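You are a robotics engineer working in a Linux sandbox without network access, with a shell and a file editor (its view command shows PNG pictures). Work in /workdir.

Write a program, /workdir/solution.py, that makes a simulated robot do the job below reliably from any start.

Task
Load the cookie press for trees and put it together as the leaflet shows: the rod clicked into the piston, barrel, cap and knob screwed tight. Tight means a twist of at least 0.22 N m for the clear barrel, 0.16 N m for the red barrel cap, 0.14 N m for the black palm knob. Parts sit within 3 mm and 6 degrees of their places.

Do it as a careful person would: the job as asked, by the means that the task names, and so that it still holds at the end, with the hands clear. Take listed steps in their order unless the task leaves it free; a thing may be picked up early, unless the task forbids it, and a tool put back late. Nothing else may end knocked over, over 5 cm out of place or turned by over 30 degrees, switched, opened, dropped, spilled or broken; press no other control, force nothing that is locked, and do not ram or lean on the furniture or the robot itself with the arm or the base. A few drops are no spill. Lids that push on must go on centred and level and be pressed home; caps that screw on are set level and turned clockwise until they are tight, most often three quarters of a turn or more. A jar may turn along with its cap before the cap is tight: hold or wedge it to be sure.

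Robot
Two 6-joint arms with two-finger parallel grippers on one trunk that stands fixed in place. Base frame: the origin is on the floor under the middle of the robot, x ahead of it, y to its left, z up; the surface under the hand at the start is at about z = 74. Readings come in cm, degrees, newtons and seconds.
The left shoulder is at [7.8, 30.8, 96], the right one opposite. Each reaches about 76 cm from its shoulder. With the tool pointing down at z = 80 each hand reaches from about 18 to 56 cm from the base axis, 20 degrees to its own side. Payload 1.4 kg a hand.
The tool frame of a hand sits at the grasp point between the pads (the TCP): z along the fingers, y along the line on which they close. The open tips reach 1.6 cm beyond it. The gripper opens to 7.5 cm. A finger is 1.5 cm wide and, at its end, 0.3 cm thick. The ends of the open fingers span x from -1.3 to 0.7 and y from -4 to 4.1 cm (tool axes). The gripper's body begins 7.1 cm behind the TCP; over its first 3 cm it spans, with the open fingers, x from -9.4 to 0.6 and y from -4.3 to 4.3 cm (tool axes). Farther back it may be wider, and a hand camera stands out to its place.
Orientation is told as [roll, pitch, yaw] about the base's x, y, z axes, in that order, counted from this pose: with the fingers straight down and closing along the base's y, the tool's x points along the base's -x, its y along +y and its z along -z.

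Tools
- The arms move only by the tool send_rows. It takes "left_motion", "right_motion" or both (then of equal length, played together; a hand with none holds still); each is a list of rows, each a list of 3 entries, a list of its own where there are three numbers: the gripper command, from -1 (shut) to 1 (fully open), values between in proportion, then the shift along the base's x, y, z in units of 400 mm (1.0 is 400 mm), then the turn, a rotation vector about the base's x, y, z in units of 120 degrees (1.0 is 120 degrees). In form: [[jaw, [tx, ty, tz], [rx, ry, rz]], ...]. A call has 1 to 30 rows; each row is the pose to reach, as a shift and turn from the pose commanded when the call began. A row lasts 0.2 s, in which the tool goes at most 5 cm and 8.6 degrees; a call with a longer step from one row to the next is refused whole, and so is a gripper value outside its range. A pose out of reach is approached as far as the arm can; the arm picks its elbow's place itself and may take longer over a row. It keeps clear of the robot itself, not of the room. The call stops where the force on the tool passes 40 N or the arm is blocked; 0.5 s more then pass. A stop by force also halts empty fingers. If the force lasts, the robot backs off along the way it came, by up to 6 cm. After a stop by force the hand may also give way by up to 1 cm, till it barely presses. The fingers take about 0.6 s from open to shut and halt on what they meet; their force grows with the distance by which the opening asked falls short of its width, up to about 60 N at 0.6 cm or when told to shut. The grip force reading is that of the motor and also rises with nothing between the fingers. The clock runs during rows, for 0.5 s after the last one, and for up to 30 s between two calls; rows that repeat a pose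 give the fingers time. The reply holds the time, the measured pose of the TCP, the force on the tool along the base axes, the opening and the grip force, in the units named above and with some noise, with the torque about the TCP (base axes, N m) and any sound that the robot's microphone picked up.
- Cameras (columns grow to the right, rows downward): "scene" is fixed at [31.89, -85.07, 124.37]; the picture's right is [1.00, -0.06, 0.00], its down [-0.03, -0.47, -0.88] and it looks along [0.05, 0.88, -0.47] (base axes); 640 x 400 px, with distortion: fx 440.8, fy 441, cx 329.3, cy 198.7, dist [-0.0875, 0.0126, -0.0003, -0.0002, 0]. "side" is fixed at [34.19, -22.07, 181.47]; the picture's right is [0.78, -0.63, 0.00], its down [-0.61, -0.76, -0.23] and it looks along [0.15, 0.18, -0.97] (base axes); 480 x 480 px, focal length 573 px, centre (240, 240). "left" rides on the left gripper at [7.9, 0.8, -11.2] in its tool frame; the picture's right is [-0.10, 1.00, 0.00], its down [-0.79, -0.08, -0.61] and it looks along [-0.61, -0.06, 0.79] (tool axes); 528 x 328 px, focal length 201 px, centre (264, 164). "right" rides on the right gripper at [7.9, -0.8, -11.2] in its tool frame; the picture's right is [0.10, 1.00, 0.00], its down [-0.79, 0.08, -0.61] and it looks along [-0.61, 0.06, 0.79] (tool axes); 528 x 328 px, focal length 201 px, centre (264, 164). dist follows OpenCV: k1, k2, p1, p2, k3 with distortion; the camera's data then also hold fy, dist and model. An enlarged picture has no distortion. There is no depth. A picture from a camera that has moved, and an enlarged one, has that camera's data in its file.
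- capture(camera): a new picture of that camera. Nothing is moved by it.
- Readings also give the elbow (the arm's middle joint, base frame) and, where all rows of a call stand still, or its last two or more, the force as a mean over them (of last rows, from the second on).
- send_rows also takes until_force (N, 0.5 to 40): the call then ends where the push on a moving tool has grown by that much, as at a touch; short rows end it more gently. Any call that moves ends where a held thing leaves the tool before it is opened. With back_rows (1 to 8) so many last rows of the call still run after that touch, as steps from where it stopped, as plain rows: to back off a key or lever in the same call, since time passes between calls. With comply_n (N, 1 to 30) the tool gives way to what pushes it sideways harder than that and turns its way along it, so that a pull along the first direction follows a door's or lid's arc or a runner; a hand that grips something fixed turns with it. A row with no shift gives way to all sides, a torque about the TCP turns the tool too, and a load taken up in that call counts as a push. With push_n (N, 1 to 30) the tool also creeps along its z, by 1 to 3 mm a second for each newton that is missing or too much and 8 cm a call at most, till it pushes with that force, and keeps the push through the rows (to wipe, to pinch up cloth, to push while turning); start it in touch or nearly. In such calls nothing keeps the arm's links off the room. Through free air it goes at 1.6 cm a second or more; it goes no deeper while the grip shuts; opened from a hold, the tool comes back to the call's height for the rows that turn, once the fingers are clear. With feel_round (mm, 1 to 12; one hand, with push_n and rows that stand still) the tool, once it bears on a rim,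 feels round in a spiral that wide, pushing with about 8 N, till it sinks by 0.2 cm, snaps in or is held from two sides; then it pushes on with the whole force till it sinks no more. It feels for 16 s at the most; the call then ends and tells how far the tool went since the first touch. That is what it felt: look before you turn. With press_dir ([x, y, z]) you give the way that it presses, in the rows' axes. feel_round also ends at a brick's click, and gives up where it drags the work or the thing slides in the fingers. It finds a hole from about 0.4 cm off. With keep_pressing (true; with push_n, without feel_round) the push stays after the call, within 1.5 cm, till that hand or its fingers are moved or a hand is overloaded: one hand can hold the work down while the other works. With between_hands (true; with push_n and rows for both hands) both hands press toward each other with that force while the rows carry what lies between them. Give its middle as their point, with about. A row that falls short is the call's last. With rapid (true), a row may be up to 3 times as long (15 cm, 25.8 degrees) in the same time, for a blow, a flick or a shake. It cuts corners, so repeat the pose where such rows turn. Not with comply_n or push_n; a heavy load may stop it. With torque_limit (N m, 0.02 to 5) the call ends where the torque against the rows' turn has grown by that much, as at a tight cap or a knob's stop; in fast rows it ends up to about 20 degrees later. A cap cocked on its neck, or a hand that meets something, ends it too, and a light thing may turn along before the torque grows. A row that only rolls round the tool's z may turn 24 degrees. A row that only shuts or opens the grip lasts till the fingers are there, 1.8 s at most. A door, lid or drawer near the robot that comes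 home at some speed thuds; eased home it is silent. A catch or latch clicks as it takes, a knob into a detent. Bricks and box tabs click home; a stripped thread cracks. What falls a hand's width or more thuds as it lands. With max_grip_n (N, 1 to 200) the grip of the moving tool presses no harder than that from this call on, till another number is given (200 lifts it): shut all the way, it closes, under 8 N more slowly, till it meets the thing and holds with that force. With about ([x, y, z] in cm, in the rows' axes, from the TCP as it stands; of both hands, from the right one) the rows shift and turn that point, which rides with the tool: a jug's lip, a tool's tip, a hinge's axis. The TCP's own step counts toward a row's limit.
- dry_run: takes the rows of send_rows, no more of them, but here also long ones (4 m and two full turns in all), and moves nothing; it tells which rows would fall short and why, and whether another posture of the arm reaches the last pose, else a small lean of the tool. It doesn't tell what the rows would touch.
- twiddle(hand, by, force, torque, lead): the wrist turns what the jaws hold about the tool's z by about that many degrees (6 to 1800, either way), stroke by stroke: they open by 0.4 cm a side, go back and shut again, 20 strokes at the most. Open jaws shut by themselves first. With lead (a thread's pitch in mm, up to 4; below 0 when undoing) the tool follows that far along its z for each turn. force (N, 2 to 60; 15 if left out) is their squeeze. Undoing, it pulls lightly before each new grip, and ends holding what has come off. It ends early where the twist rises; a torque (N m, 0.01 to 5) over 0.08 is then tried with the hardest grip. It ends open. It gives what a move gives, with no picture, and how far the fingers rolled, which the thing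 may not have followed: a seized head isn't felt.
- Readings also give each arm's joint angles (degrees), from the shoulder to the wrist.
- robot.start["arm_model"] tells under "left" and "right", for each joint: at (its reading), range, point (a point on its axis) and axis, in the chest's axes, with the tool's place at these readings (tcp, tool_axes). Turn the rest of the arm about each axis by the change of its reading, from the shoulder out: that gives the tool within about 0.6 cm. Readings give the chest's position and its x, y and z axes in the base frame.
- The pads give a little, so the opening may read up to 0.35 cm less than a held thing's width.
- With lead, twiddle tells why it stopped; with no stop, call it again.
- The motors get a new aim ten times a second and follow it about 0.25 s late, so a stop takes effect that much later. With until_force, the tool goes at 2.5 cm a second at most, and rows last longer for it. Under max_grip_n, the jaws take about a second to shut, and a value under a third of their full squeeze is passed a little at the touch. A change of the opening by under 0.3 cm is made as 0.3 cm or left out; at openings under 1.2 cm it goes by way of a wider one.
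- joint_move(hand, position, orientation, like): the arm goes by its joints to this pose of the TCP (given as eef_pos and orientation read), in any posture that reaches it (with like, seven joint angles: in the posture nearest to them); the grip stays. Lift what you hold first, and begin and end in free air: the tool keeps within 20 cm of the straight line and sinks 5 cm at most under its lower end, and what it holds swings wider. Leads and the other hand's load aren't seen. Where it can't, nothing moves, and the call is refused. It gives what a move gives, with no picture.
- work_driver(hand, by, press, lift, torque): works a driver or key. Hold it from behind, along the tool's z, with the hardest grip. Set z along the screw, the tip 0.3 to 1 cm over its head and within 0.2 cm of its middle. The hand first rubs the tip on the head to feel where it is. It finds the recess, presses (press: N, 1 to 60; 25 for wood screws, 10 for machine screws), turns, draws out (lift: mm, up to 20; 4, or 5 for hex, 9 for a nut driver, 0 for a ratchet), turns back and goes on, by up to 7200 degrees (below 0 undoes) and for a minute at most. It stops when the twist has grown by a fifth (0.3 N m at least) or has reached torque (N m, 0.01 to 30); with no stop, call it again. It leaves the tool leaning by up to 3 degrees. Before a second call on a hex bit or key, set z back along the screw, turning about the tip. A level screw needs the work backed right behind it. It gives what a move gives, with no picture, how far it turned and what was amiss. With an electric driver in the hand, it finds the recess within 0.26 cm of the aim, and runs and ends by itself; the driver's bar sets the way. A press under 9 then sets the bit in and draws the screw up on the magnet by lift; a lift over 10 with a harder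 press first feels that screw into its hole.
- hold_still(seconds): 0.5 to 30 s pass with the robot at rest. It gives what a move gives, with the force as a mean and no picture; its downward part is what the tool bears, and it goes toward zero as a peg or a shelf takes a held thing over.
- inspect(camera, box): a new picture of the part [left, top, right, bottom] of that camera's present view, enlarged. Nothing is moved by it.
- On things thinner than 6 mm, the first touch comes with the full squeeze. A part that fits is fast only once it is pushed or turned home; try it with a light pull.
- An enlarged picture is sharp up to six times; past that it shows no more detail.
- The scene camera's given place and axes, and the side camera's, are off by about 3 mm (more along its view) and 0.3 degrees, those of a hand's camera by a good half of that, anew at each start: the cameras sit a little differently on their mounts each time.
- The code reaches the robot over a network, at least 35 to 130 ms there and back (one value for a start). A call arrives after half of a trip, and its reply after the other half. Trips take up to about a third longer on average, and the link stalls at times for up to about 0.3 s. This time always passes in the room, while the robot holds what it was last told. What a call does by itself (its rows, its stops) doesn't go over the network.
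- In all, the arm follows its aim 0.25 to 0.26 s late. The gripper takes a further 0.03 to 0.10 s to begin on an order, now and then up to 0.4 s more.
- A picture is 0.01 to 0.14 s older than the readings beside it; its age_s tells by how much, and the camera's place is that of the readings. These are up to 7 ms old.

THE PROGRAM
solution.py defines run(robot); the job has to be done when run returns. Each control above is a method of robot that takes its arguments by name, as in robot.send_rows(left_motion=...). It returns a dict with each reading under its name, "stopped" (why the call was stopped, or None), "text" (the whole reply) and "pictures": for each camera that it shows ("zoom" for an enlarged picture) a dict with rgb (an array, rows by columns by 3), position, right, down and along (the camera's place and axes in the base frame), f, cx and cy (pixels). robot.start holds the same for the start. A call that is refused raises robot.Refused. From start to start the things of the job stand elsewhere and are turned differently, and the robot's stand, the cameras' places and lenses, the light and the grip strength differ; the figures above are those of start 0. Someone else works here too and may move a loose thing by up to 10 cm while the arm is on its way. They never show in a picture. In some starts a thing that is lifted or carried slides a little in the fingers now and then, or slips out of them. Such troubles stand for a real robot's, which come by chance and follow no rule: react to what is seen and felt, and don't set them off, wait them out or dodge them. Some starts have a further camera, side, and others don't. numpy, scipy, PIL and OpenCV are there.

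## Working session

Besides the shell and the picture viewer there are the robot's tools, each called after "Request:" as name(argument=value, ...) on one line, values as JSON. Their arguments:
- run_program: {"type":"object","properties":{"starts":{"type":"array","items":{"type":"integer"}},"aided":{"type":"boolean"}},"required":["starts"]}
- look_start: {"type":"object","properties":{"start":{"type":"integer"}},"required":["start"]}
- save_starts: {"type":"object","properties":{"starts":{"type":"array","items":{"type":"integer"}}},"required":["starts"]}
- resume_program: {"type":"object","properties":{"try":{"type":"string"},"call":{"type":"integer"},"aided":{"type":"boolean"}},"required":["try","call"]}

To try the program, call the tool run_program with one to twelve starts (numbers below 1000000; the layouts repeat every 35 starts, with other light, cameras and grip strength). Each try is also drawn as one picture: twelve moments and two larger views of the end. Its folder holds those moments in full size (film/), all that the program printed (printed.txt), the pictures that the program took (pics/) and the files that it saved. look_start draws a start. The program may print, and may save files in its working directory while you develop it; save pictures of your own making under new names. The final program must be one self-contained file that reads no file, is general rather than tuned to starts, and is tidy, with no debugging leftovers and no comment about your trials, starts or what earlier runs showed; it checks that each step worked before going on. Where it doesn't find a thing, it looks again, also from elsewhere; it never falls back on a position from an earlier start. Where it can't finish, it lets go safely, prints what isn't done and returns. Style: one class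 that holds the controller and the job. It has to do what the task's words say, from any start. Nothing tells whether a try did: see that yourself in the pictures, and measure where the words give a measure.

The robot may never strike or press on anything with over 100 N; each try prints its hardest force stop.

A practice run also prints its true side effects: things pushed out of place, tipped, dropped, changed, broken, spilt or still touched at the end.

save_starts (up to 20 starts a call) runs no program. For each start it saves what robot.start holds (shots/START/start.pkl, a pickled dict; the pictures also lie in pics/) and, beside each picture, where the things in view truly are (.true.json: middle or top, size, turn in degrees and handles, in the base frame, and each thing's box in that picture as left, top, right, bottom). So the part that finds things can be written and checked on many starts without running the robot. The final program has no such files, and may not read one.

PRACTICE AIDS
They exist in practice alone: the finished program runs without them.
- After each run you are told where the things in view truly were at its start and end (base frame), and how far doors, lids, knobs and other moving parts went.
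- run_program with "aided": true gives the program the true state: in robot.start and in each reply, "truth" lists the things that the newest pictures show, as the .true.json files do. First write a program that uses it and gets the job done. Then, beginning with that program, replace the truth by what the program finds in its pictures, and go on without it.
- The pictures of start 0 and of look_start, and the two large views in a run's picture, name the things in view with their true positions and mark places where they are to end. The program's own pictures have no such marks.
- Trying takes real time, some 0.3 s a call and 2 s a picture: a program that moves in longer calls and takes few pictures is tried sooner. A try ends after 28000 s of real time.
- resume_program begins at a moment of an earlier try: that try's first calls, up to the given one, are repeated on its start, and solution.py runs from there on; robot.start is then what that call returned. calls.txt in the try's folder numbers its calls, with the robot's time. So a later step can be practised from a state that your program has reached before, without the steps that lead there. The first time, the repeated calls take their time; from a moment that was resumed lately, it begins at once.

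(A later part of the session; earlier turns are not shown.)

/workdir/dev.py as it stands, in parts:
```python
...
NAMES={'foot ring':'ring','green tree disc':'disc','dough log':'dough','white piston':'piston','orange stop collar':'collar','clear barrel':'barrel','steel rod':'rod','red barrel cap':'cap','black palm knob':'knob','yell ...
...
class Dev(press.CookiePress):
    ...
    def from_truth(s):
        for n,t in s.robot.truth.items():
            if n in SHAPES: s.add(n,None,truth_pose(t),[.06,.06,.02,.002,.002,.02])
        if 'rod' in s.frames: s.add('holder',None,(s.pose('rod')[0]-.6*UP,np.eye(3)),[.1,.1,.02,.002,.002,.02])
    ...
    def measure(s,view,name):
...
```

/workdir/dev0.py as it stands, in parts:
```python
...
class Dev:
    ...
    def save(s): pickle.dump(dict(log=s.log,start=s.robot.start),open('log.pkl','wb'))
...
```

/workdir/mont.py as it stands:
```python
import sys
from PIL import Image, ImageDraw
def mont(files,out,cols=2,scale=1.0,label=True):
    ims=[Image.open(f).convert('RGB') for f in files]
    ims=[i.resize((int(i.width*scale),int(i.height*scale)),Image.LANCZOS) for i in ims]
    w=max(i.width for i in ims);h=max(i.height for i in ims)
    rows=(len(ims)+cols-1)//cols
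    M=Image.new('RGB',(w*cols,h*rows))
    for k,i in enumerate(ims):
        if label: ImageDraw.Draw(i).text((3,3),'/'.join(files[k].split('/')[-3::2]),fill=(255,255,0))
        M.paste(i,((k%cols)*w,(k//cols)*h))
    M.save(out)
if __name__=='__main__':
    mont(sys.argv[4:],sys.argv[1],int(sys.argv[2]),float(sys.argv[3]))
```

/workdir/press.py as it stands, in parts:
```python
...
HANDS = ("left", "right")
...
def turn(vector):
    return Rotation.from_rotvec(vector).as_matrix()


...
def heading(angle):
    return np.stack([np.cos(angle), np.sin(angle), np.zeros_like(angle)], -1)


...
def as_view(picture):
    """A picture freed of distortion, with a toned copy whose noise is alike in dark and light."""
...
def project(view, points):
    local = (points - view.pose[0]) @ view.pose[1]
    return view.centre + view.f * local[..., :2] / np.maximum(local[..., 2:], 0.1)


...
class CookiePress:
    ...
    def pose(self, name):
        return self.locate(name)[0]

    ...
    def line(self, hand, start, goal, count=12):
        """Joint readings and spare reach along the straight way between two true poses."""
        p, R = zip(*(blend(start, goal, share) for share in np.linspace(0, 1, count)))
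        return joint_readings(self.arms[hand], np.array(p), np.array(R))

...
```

View /workdir/v/m1.png

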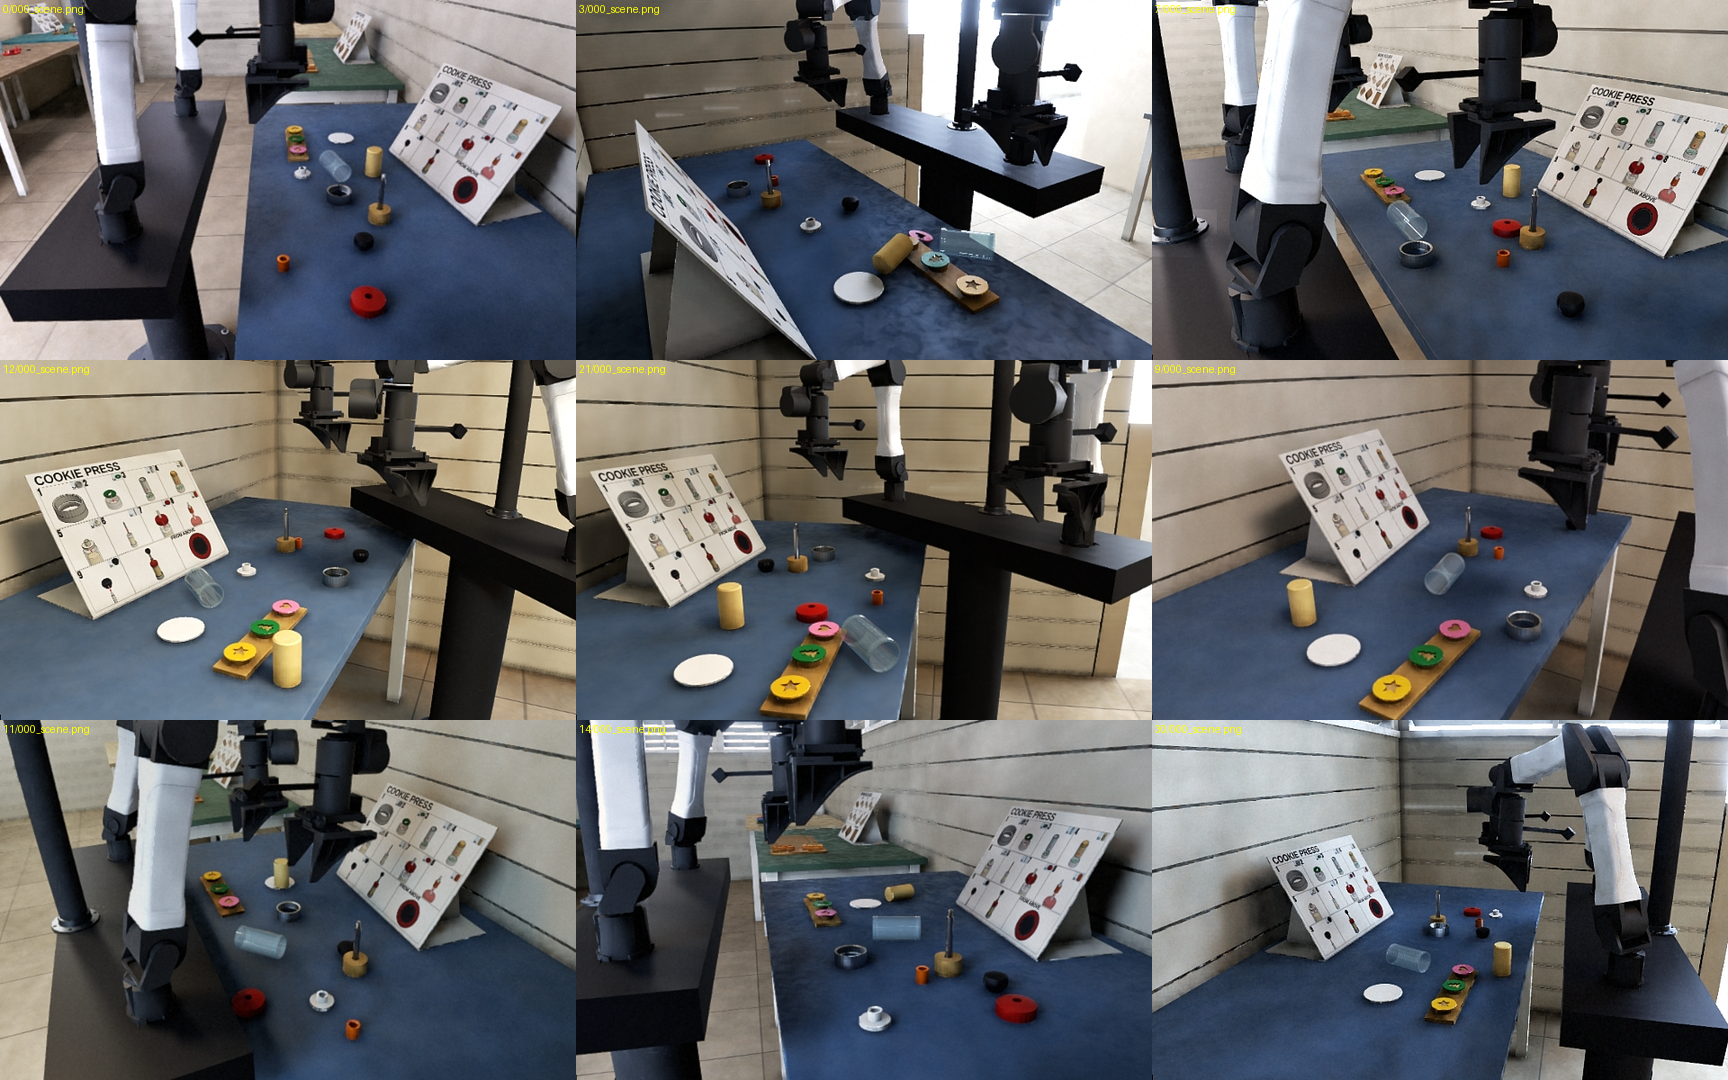

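```bash
cd /workdir; python mont.py v/m1.png 4 0.85 $(for k in 0 3 7 12 21 11; do echo shots/$k/pics/000_left.png shots/$k/pics/000_right.png; done); python - <<'E'
import pickle,json
for k in range(35):
    s=pickle.load(open(f'shots/{k}/start.pkl','rb')); sc=s['pictures']['scene']
    T={}
    for c in ('scene','side','left','right'):
        try:
            for t in json.load(open(f'shots/{k}/pics/000_{c}.true.json'))['things']: T[t['name']]=t
        except FileNotFoundError: pass
    l=T.get('leaflet',{})
    print(k,[round(v) for v in s['left_eef_pos']],[round(v) for v in s['right_eef_pos']],[round(v) for v in sc['position']],round(sc['f']),'side' in s['pictures'],l.get('centre'),l.get('yaw'),'ring',T['foot ring']['centre'][:2],len(T))
E
```

```text
0 [29, 42, 96] [29, -17, 103] [32, -85, 124] 441 True None None ring [47.3, -2.7] 12
1 [27, 5, 96] [31, -24, 96] [24, 76, 106] 470 True None None ring [42.3, -8.4] 12
2 [31, 36, 95] [31, -31, 100] [22, -97, 110] 456 True None None ring [47.3, -17.6] 12
3 [26, 47, 96] [32, -11, 96] [81, 86, 116] 447 True None None ring [60.2, -13.3] 12
4 [31, 13, 96] [30, -13, 96] [13, 90, 128] 501 True None None ring [25.3, 6.4] 12
5 [27, 1, 96] [30, -25, 103] [6, -80, 105] 488 True None None ring [30.5, -13.5] 12
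6 [35, 27, 96] [31, -11, 96] [65, -61, 127] 435 True None None ring [59.2, 27.4] 12
7 [28, 44, 96] [34, -19, 96] [6, -70, 114] 501 True None None ring [32.4, -3.1] 12
8 [27, 4, 99] [34, -20, 96] [-1, 71, 124] 501 True None None ring [56.2, -2.9] 12
9 [27, 3, 96] [30, -25, 99] [12, 67, 116] 501 True None None ring [35.1, 4.6] 12
10 [32, 35, 96] [27, -32, 96] [3, -85, 117] 501 True None None ring [33.1, -23.3] 12
11 [32, 8, 96] [32, -23, 100] [6, -78, 126] 457 True [72.3, -2.0, 87.3] -94.0 ring [41.4, 3.1] 13
12 [32, 10, 96] [32, -23, 102] [84, 82, 116] 501 True None None ring [41.6, -1.7] 11
13 [27, 2, 96] [32, -24, 96] [16, -90, 121] 501 True None None ring [39.6, -7.9] 12
14 [27, 5, 96] [29, -27, 103] [23, -89, 107] 501 True None None ring [39.3, -13.5] 12
15 [32, 10, 96] [30, -26, 96] [16, 73, 108] 484 True [72.0, -8.1, 87.3] -92.0 ring [51.3, -4.4] 13
16 [27, 6, 96] [36, -22, 96] [12, 76, 106] 501 True [67.8, 8.6, 87.3] -92.0 ring [51.0, 14.8] 13
17 [27, 6, 96] [32, -24, 102] [0, -76, 113] 501 True None None ring [32.1, -25.9] 12
18 [27, 7, 98] [29, -17, 100] [10, 62, 119] 447 True None None ring [44.1, 2.4] 12
19 [32, 10, 96] [31, -13, 99] [31, -75, 113] 455 True None None ring [41.9, 1.2] 12
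20 [26, 47, 99] [25, -11, 102] [22, -79, 121] 458 True None None ring [59.5, 11.5] 12
21 [30, 40, 96] [31, -25, 96] [91, 76, 110] 501 True [66.3, -33.2, 87.3] -139.0 ring [34.8, -23.4] 11
22 [27, 2, 96] [31, -25, 102] [11, -94, 118] 501 True None None ring [22.0, -3.3] 12
23 [30, 14, 99] [35, -18, 96] [16, 67, 125] 453 True [77.9, -13.7, 87.3] -101.0 ring [53.0, 10.1] 13
24 [29, 41, 98] [34, -20, 96] [65, -73, 121] 501 True [73.6, -6.2, 87.3] -88.0 ring [31.8, -9.8] 13
25 [27, 6, 96] [33, -22, 101] [2, 75, 116] 486 True None None ring [46.1, -17.2] 11
26 [32, 9, 96] [33, -21, 96] [34, -86, 106] 499 True [68.9, 7.7, 87.3] -79.0 ring [34.8, -6.4] 13
27 [26, 9, 101] [31, -14, 96] [-4, 90, 119] 496 True None None ring [22.6, 2.6] 11
28 [29, 43, 100] [33, -22, 99] [3, -71, 110] 501 True None None ring [29.8, -7.9] 12
29 [30, 40, 96] [32, -23, 96] [72, -86, 129] 463 True None None ring [46.3, -0.7] 12
30 [27, 4, 96] [32, -23, 96] [18, 107, 120] 501 True None None ring [52.7, -15.6] 12
31 [30, 15, 96] [31, -13, 99] [32, 86, 115] 501 True [70.6, -6.9, 87.3] -99.0 ring [51.9, 22.3] 13
32 [27, 5, 96] [34, -29, 96] [4, -81, 106] 501 True None None ring [35.1, -15.5] 12
33 [27, 3, 96] [33, -22, 101] [29, 108, 111] 501 True None None ring [44.2, -20.3] 12
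34 [31, 38, 96] [29, -27, 100] [-14, -84, 119] 478 True None None ring [42.3, -22.6] 12
```

View /workdir/v/m1.png

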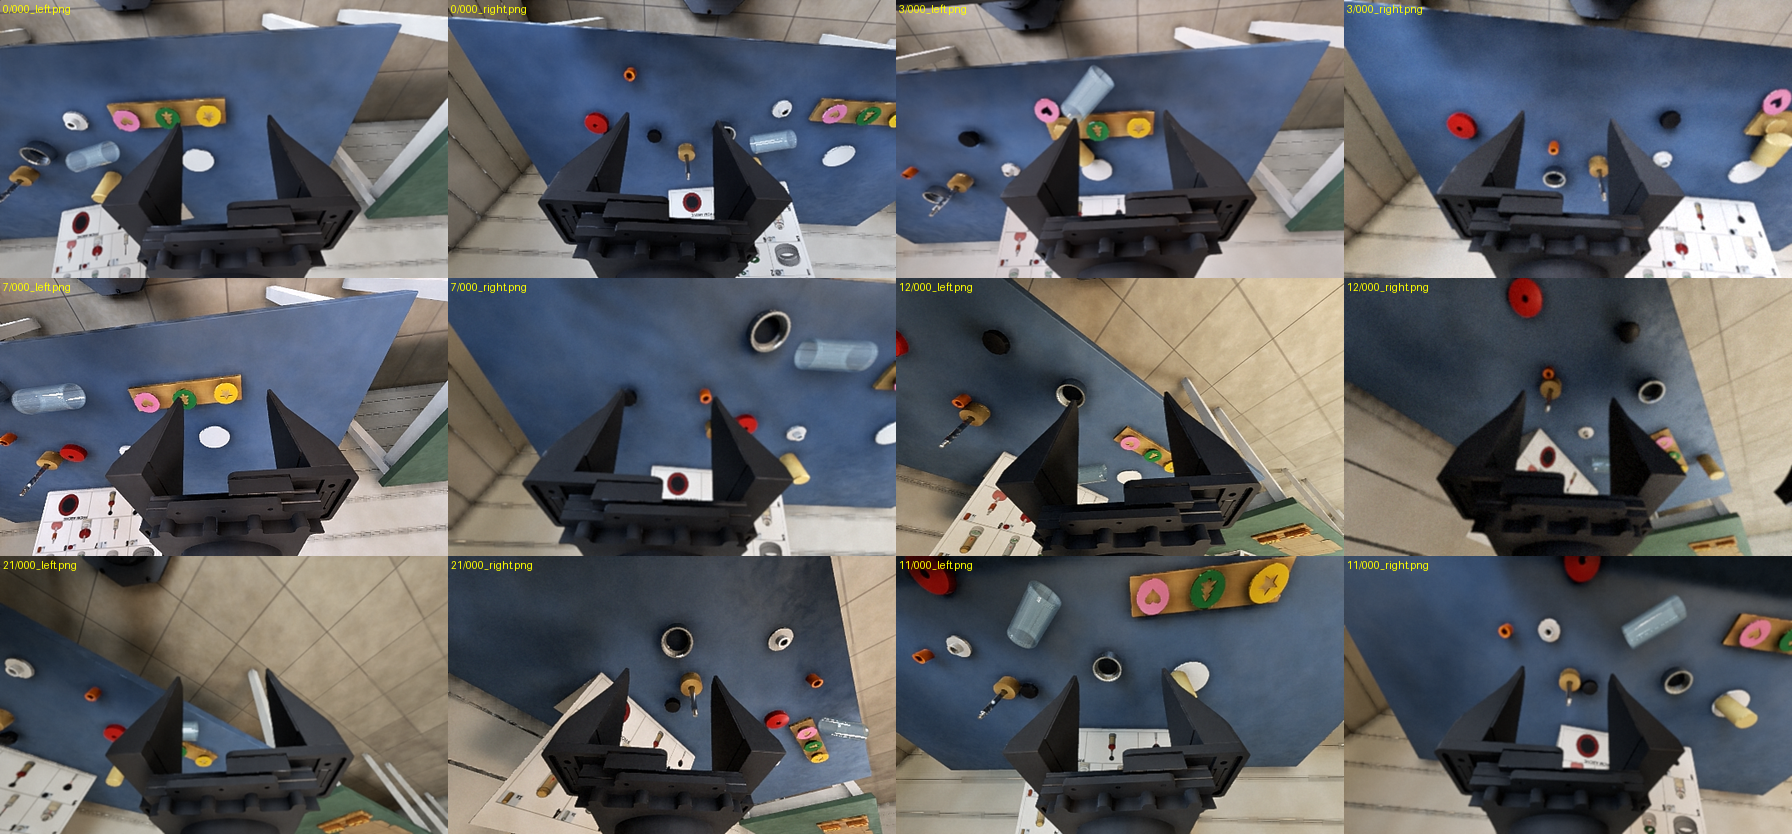

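```bash
cd /workdir; df -h . | tail -1; cat > c1.py <<'E'
from dev import *
import json
from PIL import Image
rows={}
for k in range(35):
    s=pickle.load(open(f'shots/{k}/start.pkl','rb'))
    for c in ('scene','left','right','side'):
        rgb=np.asarray(s['pictures'][c]['rgb'])
        for t in json.load(open(f'shots/{k}/pics/000_{c}.true.json'))['things']:
            l,tp,r,b=t['box']; n=NAMES[t['name']]
            if r-l<6 or b-tp<5 or l<1 or tp<1: continue
            m=6; crop=rgb[max(tp-m,0):b+m,max(l-m,0):r+m]
            rows.setdefault(n,{}).setdefault(c,[]).append(np.array(Image.fromarray(crop).resize((48,48),Image.BILINEAR)))
for c in ('scene','left'):
    M=np.zeros((48*13,48*35,3),np.uint8)
    for i,n in enumerate(rows):
        for j,im in enumerate((rows[n].get(c,[])+(rows[n].get('right',[]) if c=='left' else []))[:35]): M[48*i:48*i+48,48*j:48*j+48]=im
    Image.fromarray(M).save(f'v/crops_{c}.png')
M=np.vstack([np.array(Image.open(f'v/crops_{c}.png')) for c in ('scene','left')]); Image.fromarray(M).save('v/crops.png')
E
python c1.py
```

```text
/dev/vda        252G  2.8G   79G   4% /Traceback (most recent call last):
  File "/workdir/c1.py", line 10, in <module>
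    l,tp,r,b=t['box']; n=NAMES[t['name']]
             ~^^^^^^^
KeyError: 'box'
```

View /workdir/v/crops.png

```text
The path /workdir/v/crops.png does not exist. Please provide a valid path.
```

```bash
cd /workdir; sed -i "s/            l,tp,r,b=t\['box'\]/            if 'box' not in t: continue\n            l,tp,r,b=t['box']/" c1.py; python c1.py
```

```text
(no output)
```

View /workdir/v/crops.png

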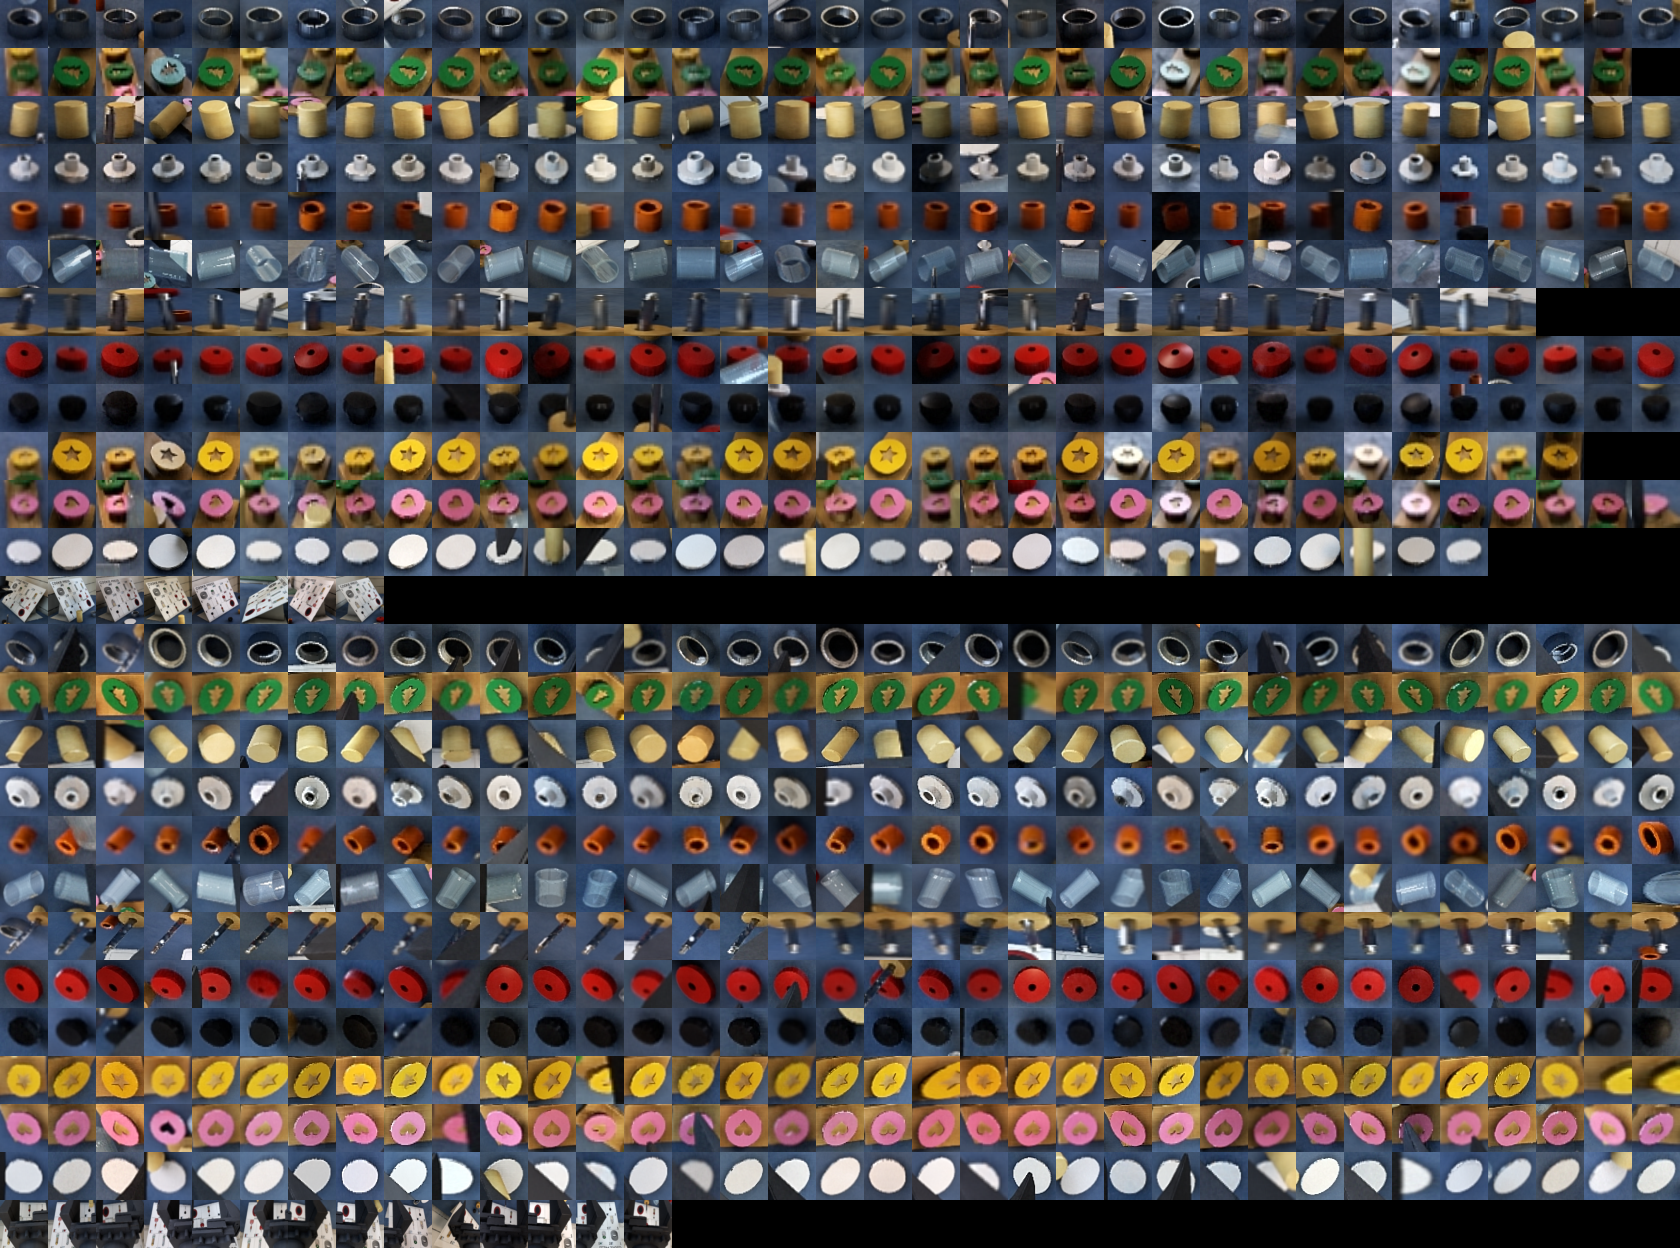

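```bash
cd /workdir; cat > off.py <<'E'
from dev import *
import json
class Fake:
    Refused=RuntimeError
    def __init__(s,k):
        s.start=pickle.load(open(f'/workdir/shots/{k}/start.pkl','rb')); T={}
        for c in ('left','right','scene','side'):
            for t in json.load(open(f'/workdir/shots/{k}/pics/000_{c}.true.json'))['things']: T[t['name']]=t
        s.start['truth']=list(T.values())
def calibrated(k):
    os.makedirs('/tmp/o',exist_ok=True); os.chdir('/tmp/o')
    s=Dev(Fake(k)); s.overlays=False; s.from_truth(); ok={}
    for c in ('scene','side','left','right'):
        v=s.frames[c+' camera'].view; v.camera=c+' camera'
        for rep in range(2):
            for n in ('cap','coaster','star','heart','dough','disc','piston','holder','knob','ring','barrel','collar'):
                if n in s.frames and not ok.get((c,n)): ok[c,n]=s.measure(v,n)
        v.pose=s.pose(v.camera)
    return s,ok
if __name__=='__main__':
    out={}
    for k in range(35):
        s,ok=calibrated(k)
        out[k]=dict(ok=ok,poses={n:s.pose(n) for n in s.frames},hands={h:s.pose(h) for h in HANDS})
        print(k,[sum(v for (c,n),v in ok.items() if c==cc) for cc in ('scene','side','left','right')],flush=True)
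    pickle.dump(out,open('/workdir/offcal.pkl','wb'))
E
time python off.py | tr '\n' ' '
```

```text
0 [12, 12, 9, 10] 1 [12, 11, 10, 10] 2 [12, 11, 7, 9] 3 [11, 10, 11, 3] 4 [12, 9, 11, 11] 5 [12, 11, 11, 9] 6 [12, 9, 11, 9] 7 [12, 11, 8, 8] 8 [12, 12, 12, 10] 9 [11, 12, 8, 11] 10 [12, 11, 7, 8] 11 [12, 11, 11, 5] 12 [11, 11, 7, 2] 13 [12, 11, 8, 11] 14 [11, 10, 10, 11] 15 [12, 9, 11, 9] 16 [12, 10, 9, 11] 17 [12, 12, 8, 10] 18 [12, 12, 10, 12] 19 [12, 10, 11, 10] 20 [12, 11, 9, 11] 21 [10, 10, 6, 9] 22 [12, 12, 11, 10] 23 [12, 12, 10, 10] 24 [12, 12, 7, 7] 25 [11, 10, 8, 10] 26 [12, 10, 11, 10] 27 [11, 9, 11, 1] 28 [12, 11, 9, 10] 29 [12, 12, 8, 10] 30 [12, 12, 10, 10] 31 [12, 11, 9, 12] 32 [12, 11, 11, 7] 33 [12, 11, 10, 11] 34 [10, 11, 7, 9] 
real	0m40.943s
user	0m39.813s
sys	0m0.905s
```

```bash
cd /workdir; cat > c2.py <<'E'
from off import *
import matplotlib; matplotlib.use('Agg')
E
python -c "import matplotlib" 2>&1; cat > c2.py <<'E'
from off import *
C=pickle.load(open('offcal.pkl','rb')); rng=np.random.default_rng(0); D={}
for k in range(35):
    st=Fake(k).start
    for c in ('scene','side','left','right'):
        v=as_view(st['pictures'][c]); v.pose=C[k]['poses'][c+' camera']
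        hsv=cv2.cvtColor(cv2.GaussianBlur(v.rgb,(0,0),.8).astype(np.float32)/255,cv2.COLOR_RGB2HSV)
        for (cc,n),ok in C[k]['ok'].items():
            if cc!=c or not ok: continue
            S=SHAPES[n]; p,R=C[k]['poses'][n]
            a=rng.uniform(0,7,60); pts=heading(a)*S.radius*.7+UP*S.height*rng.uniform(.2,.8,(60,1))*(.4 if n=='piston' else 1)
            px=np.round(project(v,pts@R.T+p)).astype(int); px=np.clip(px,0,v.size-1)
            x=hsv[px[:,1],px[:,0]]; x[:,0]=(x[:,0]+90)%360-90
            tp=np.clip(np.round(project(v,np.r_[(p+R[:,2]*S.height/2)[:2],74]+heading(a)*rng.uniform(6,10,(60,1)))).astype(int),0,v.size-1); t=hsv[tp[:,1],tp[:,0]]
            t=t[(t[:,0]>180)&(t[:,0]<260)]
            if len(t)<8: continue
            D.setdefault(n,[]).append(np.r_[np.median(x,0),np.median(x[:,2])/np.median(t[:,2])]); D.setdefault('table',[]).append(np.r_[np.median(t,0),1])
for n,d in D.items():
    d=np.array(d); print('%-8s'%n,len(d),*['%s %s'%(l,np.percentile(d[:,i],[1,5,50,95,99]).round(0 if i==0 else 2)) for i,l in enumerate('HSVr')])
E
python c2.py
```

```text
Traceback (most recent call last):
  File "<string>", line 1, in <module>
    import matplotlib
ModuleNotFoundError: No module named 'matplotlib'
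cap      119 H [-0.  0.  2.  3.  5.] S [0.31 0.79 0.88 0.93 0.95] V [0.19 0.33 0.55 0.72 0.76] r [0.93 1.07 1.47 1.93 2.06]
table    1433 H [210. 212. 216. 220. 222.] S [0.19 0.25 0.4  0.53 0.57] V [0.2  0.27 0.38 0.51 0.58] r [1. 1. 1. 1. 1.]
coaster  116 H [-60. -21.  46. 227. 245.] S [0.   0.01 0.04 0.29 0.35] V [0.26 0.48 0.88 0.98 1.  ] r [0.55 1.27 2.05 2.47 2.62]
star     105 H [ 36.  37.  46.  50. 204.] S [0.06 0.29 0.86 0.91 0.93] V [0.36 0.67 0.83 0.97 1.  ] r [0.87 1.53 1.9  2.53 2.79]
heart    131 H [-39. -36. -24. -13. -10.] S [0.13 0.31 0.43 0.51 0.54] V [0.25 0.59 0.81 0.96 0.99] r [0.68 1.6  2.03 2.62 2.93]
dough    117 H [34. 36. 43. 51. 53.] S [0.27 0.31 0.45 0.59 0.63] V [0.32 0.43 0.73 0.91 0.95] r [0.93 1.37 1.85 2.56 3.08]
disc     122 H [108. 114. 133. 141. 182.] S [0.14 0.39 0.7  0.78 0.81] V [0.27 0.28 0.39 0.54 0.77] r [0.7  0.84 1.   1.32 1.76]
piston   119 H [-29.  -7.  39. 223. 239.] S [0.02 0.02 0.06 0.14 0.15] V [0.43 0.51 0.76 0.89 0.92] r [1.3  1.41 1.87 2.3  2.44]
holder   120 H [31. 32. 36. 41. 48.] S [0.21 0.43 0.57 0.66 0.7 ] V [0.21 0.25 0.5  0.69 0.74] r [0.64 0.75 1.32 1.7  1.9 ]
knob     123 H [-12.   0. 219. 240. 240.] S [0.08 0.09 0.22 0.43 0.5 ] V [0.02 0.02 0.07 0.12 0.15] r [0.06 0.07 0.18 0.32 0.5 ]
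ring     121 H [ 13.  24. 180. 223. 228.] S [0.05 0.06 0.14 0.34 0.4 ] V [0.07 0.09 0.21 0.34 0.42] r [0.22 0.27 0.59 0.96 1.25]
barrel   125 H [185. 195. 205. 212. 214.] S [0.09 0.12 0.23 0.36 0.39] V [0.23 0.43 0.6  0.77 0.82] r [0.6  1.02 1.63 2.28 2.53]
collar   115 H [ 9. 10. 19. 23. 25.] S [0.53 0.72 0.89 0.95 0.96] V [0.14 0.23 0.5  0.68 0.73] r [0.54 0.71 1.31 1.84 2.09]
```

```bash
cd /workdir; ls runs/007_start35/pics runs/006_start0/pics | head -90 | tr '\n' ' '; cat > c3.py <<'E'
from off import *
from PIL import Image
C=pickle.load(open('offcal.pkl','rb')); ims=[]
def drawbox(v,im,p,R,half,s,col=(0,255,0)):
    import itertools
    c=np.array(list(itertools.product((-1,1),repeat=3)))*half
    px=(project(v,c@R.T+p)+.5)*s-.5
    for i in range(8):
        for j in range(i):
            if (c[i]!=c[j]).sum()==1: cv2.line(im,tuple(np.round(px[i]*8).astype(int)),tuple(np.round(px[j]*8).astype(int)),col,1,cv2.LINE_AA,3)
    return px
for k,c in ((9,'scene'),(21,'scene'),(11,'left'),(8,'left'),(4,'scene'),(1,'side')):
    st=Fake(k).start; P=C[k]['poses']; v=as_view(st['pictures'][c]); v.pose=P[c+' camera']
    d=P['star'][0]-P['heart'][0]; print(k,np.linalg.norm(d)/2,P['disc'][0]-(P['star'][0]+P['heart'][0])/2)
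    im=cv2.resize(v.rgb,None,fx=4,fy=4,interpolation=cv2.INTER_CUBIC)
    px=drawbox(v,im,np.r_[P['disc'][0][:2],74.5],turn(UP*np.arctan2(d[1],d[0])),np.array([12.5,3,.5]),4)
    m=px.mean(0).astype(int); im=np.pad(im,((300,300),(400,400),(0,0))); ims.append(im[m[1]+50:m[1]+550,m[0]+80:m[0]+720])
Image.fromarray(np.vstack([np.hstack(ims[:3]),np.hstack(ims[3:])])).save('v/m1.png')
ims=[]
for k in (11,15,16,21,23,24):
    st=Fake(k).start; P=C[k]['poses']; v=as_view(st['pictures']['scene']); v.pose=P['scene camera']; t=[t for t in st['truth'] if t['name']=='leaflet'][0]
    im=cv2.resize(v.rgb,None,fx=2,fy=2,interpolation=cv2.INTER_CUBIC); R=turn(UP*t['yaw']*DEG); print(t)
    px=drawbox(v,im,np.array(t['centre']),R,np.array(t['size'])/2,2,(255,0,0))
    px=drawbox(v,im,np.array(t['centre'])+R@[0,-9.65+6.75,0],R@turn([63*DEG,0,0]),np.array([21,14.85,.05]),2)
    m=px.mean(0).astype(int); im=np.pad(im,((300,300),(400,400),(0,0))); ims.append(im[m[1]+50:m[1]+550,m[0]+80:m[0]+720])
Image.fromarray(np.vstack([np.hstack(ims[:3]),np.hstack(ims[3:])])).save('v/m2.png')
E
python c3.py
```

```text
runs/006_start0/pics: 000_left.json 000_left.png 000_right.json 000_right.png 000_scene.json 000_scene.png 000_side.json 000_side.png 004_left.json 004_left.png 005_zoom.json 005_zoom.png 010_left.json 010_left.png 011_zoom.json 011_zoom.png 016_left.json 016_left.png 017_zoom.json 017_zoom.png 022_left.json 022_left.png 023_zoom.json 023_zoom.png 027_left.json 027_left.png 028_zoom.json 028_zoom.png 033_left.json 033_left.png 034_zoom.json 034_zoom.png 041_right.json 041_right.png 042_zoom.json 042_zoom.png 047_right.json 047_right.png 048_zoom.json 048_zoom.png 053_right.json 053_right.png 054_zoom.json 054_zoom.png 059_right.json 059_right.png 060_zoom.json 060_zoom.png 064_right.json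 064_right.png 065_zoom.json 065_zoom.png 070_right.json 070_right.png 071_zoom.json 071_zoom.png 076_right.json 076_right.png 077_zoom.json 077_zoom.png 082_right.json 082_right.png 083_zoom.json 083_zoom.png 087_right.json 087_right.png 088_zoom.json 088_zoom.png 092_zoom.json 092_zoom.png 093_zoom.json 093_zoom.png 094_zoom.json 094_zoom.png 095_zoom.json 095_zoom.png 096_zoom.json 096_zoom.png 097_zoom.json 097_zoom.png  runs/007_start35/pics: 000_left.json 000_left.png 000_right.json 000_right.png 000_scene.json 000_scene.png 000_side.json 9 8.516388848792424 [ 0.07 -0.05 -0.05]Traceback (most recent call last):
  File "/workdir/c3.py", line 14, in <module>
    d=P['star'][0]-P['heart'][0]; print(k,np.linalg.norm(d)/2,P['disc'][0]-(P['star'][0]+P['heart'][0])/2)
      ~^^^^^^^^
KeyError: 'star'
```

View /workdir/v/m1.png

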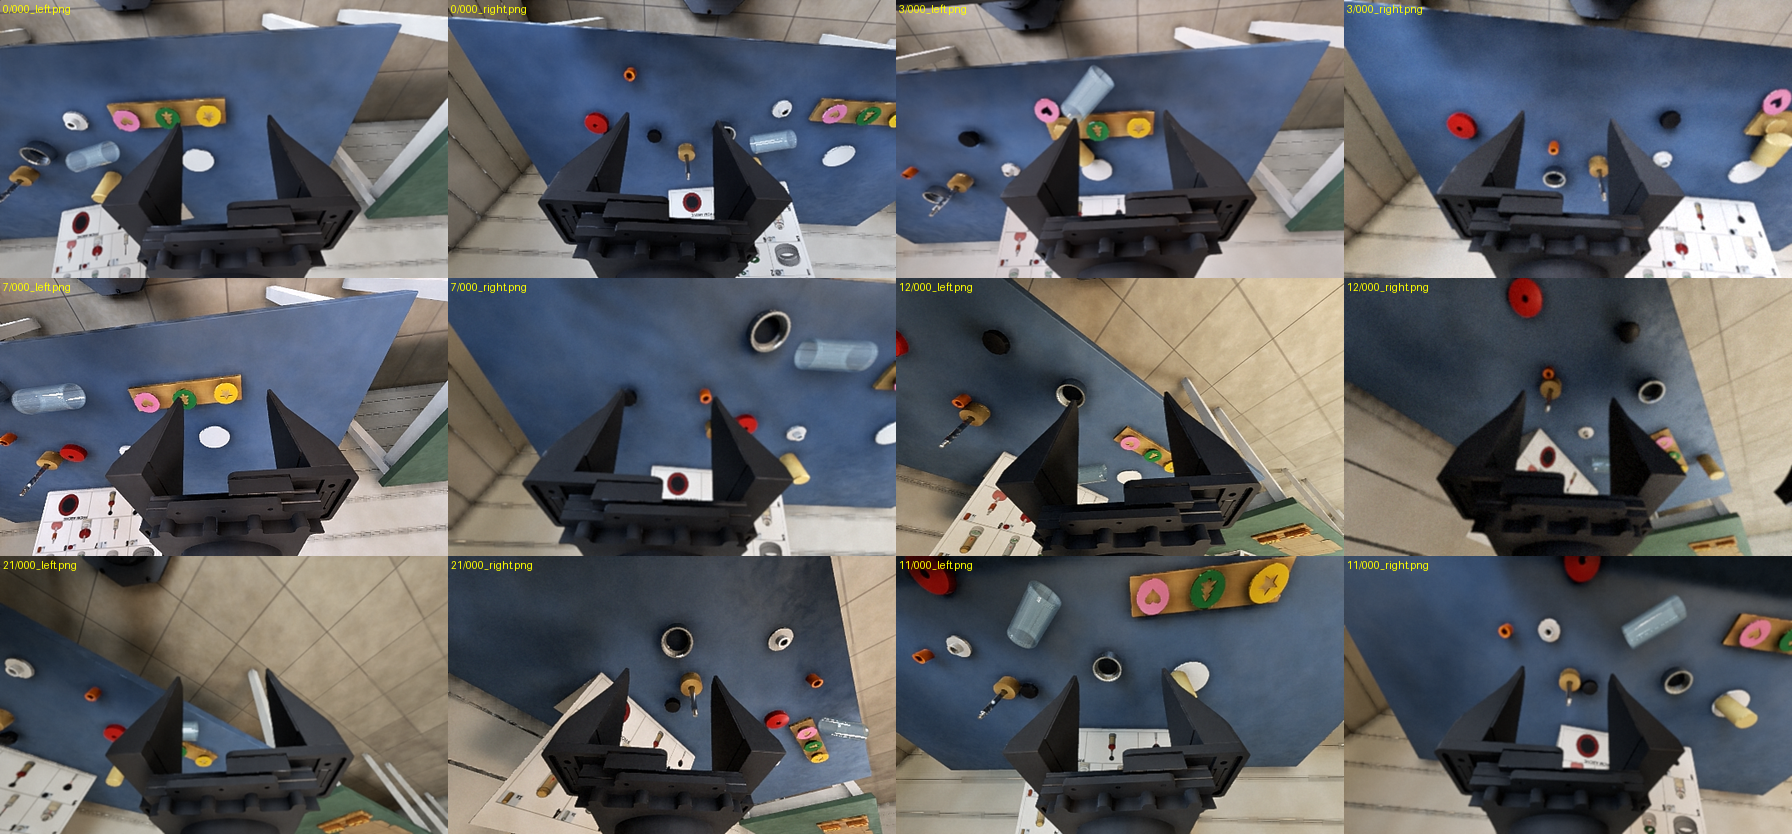

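View /workdir/v/m2.png

```text
The path /workdir/v/m2.png does not exist. Please provide a valid path.
```

```bash
cd /workdir; sed -i "s/(21,'scene'),(11,'left')/(18,'scene'),(11,'left')/" c3.py; python c3.py
```

```text
9 8.516388848792424 [ 0.07 -0.05 -0.05]
18 8.513574692418064 [-0.02 -0.04 -0.04]
11 8.514155922103658 [-0.2  -0.21 -0.01]
8 8.511362465477584 [-0.45 -0.5  -0.01]
4 8.511389806777798 [ 0.03 -0.03 -0.03]
1 8.50712430238883 [ 0.03 -0.02 -0.02]
{'name': 'leaflet', 'centre': [72.3, -2.0, 87.3], 'size': [42.0, 19.3, 26.5], 'yaw': -94.0, 'tilt': 0, 'foot_top_z': [74.0, 100.5], 'box': [60, 329, 328, 480]}
{'name': 'leaflet', 'centre': [72.0, -8.1, 87.3], 'size': [42.0, 19.3, 26.5], 'yaw': -92.0, 'tilt': 0, 'foot_top_z': [74.0, 100.5], 'box': [193, 0, 480, 208]}
{'name': 'leaflet', 'centre': [67.8, 8.6, 87.3], 'size': [42.0, 19.3, 26.5], 'yaw': -92.0, 'tilt': 0, 'foot_top_z': [74.0, 100.5], 'box': [0, 120, 174, 313]}
{'name': 'leaflet', 'centre': [66.3, -33.2, 87.3], 'size': [42.0, 19.3, 26.5], 'yaw': -139.0, 'tilt': 0, 'foot_top_z': [74.0, 100.5], 'box': [65, 0, 297, 162]}
{'name': 'leaflet', 'centre': [77.9, -13.7, 87.3], 'size': [42.0, 19.3, 26.5], 'yaw': -101.0, 'tilt': 0, 'foot_top_z': [74.0, 100.5], 'box': [247, 267, 480, 480]}
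{'name': 'leaflet', 'centre': [73.6, -6.2, 87.3], 'size': [42.0, 19.3, 26.5], 'yaw': -88.0, 'tilt': 0, 'foot_top_z': [74.0, 100.5], 'box': [0, 0, 259, 214]}
```

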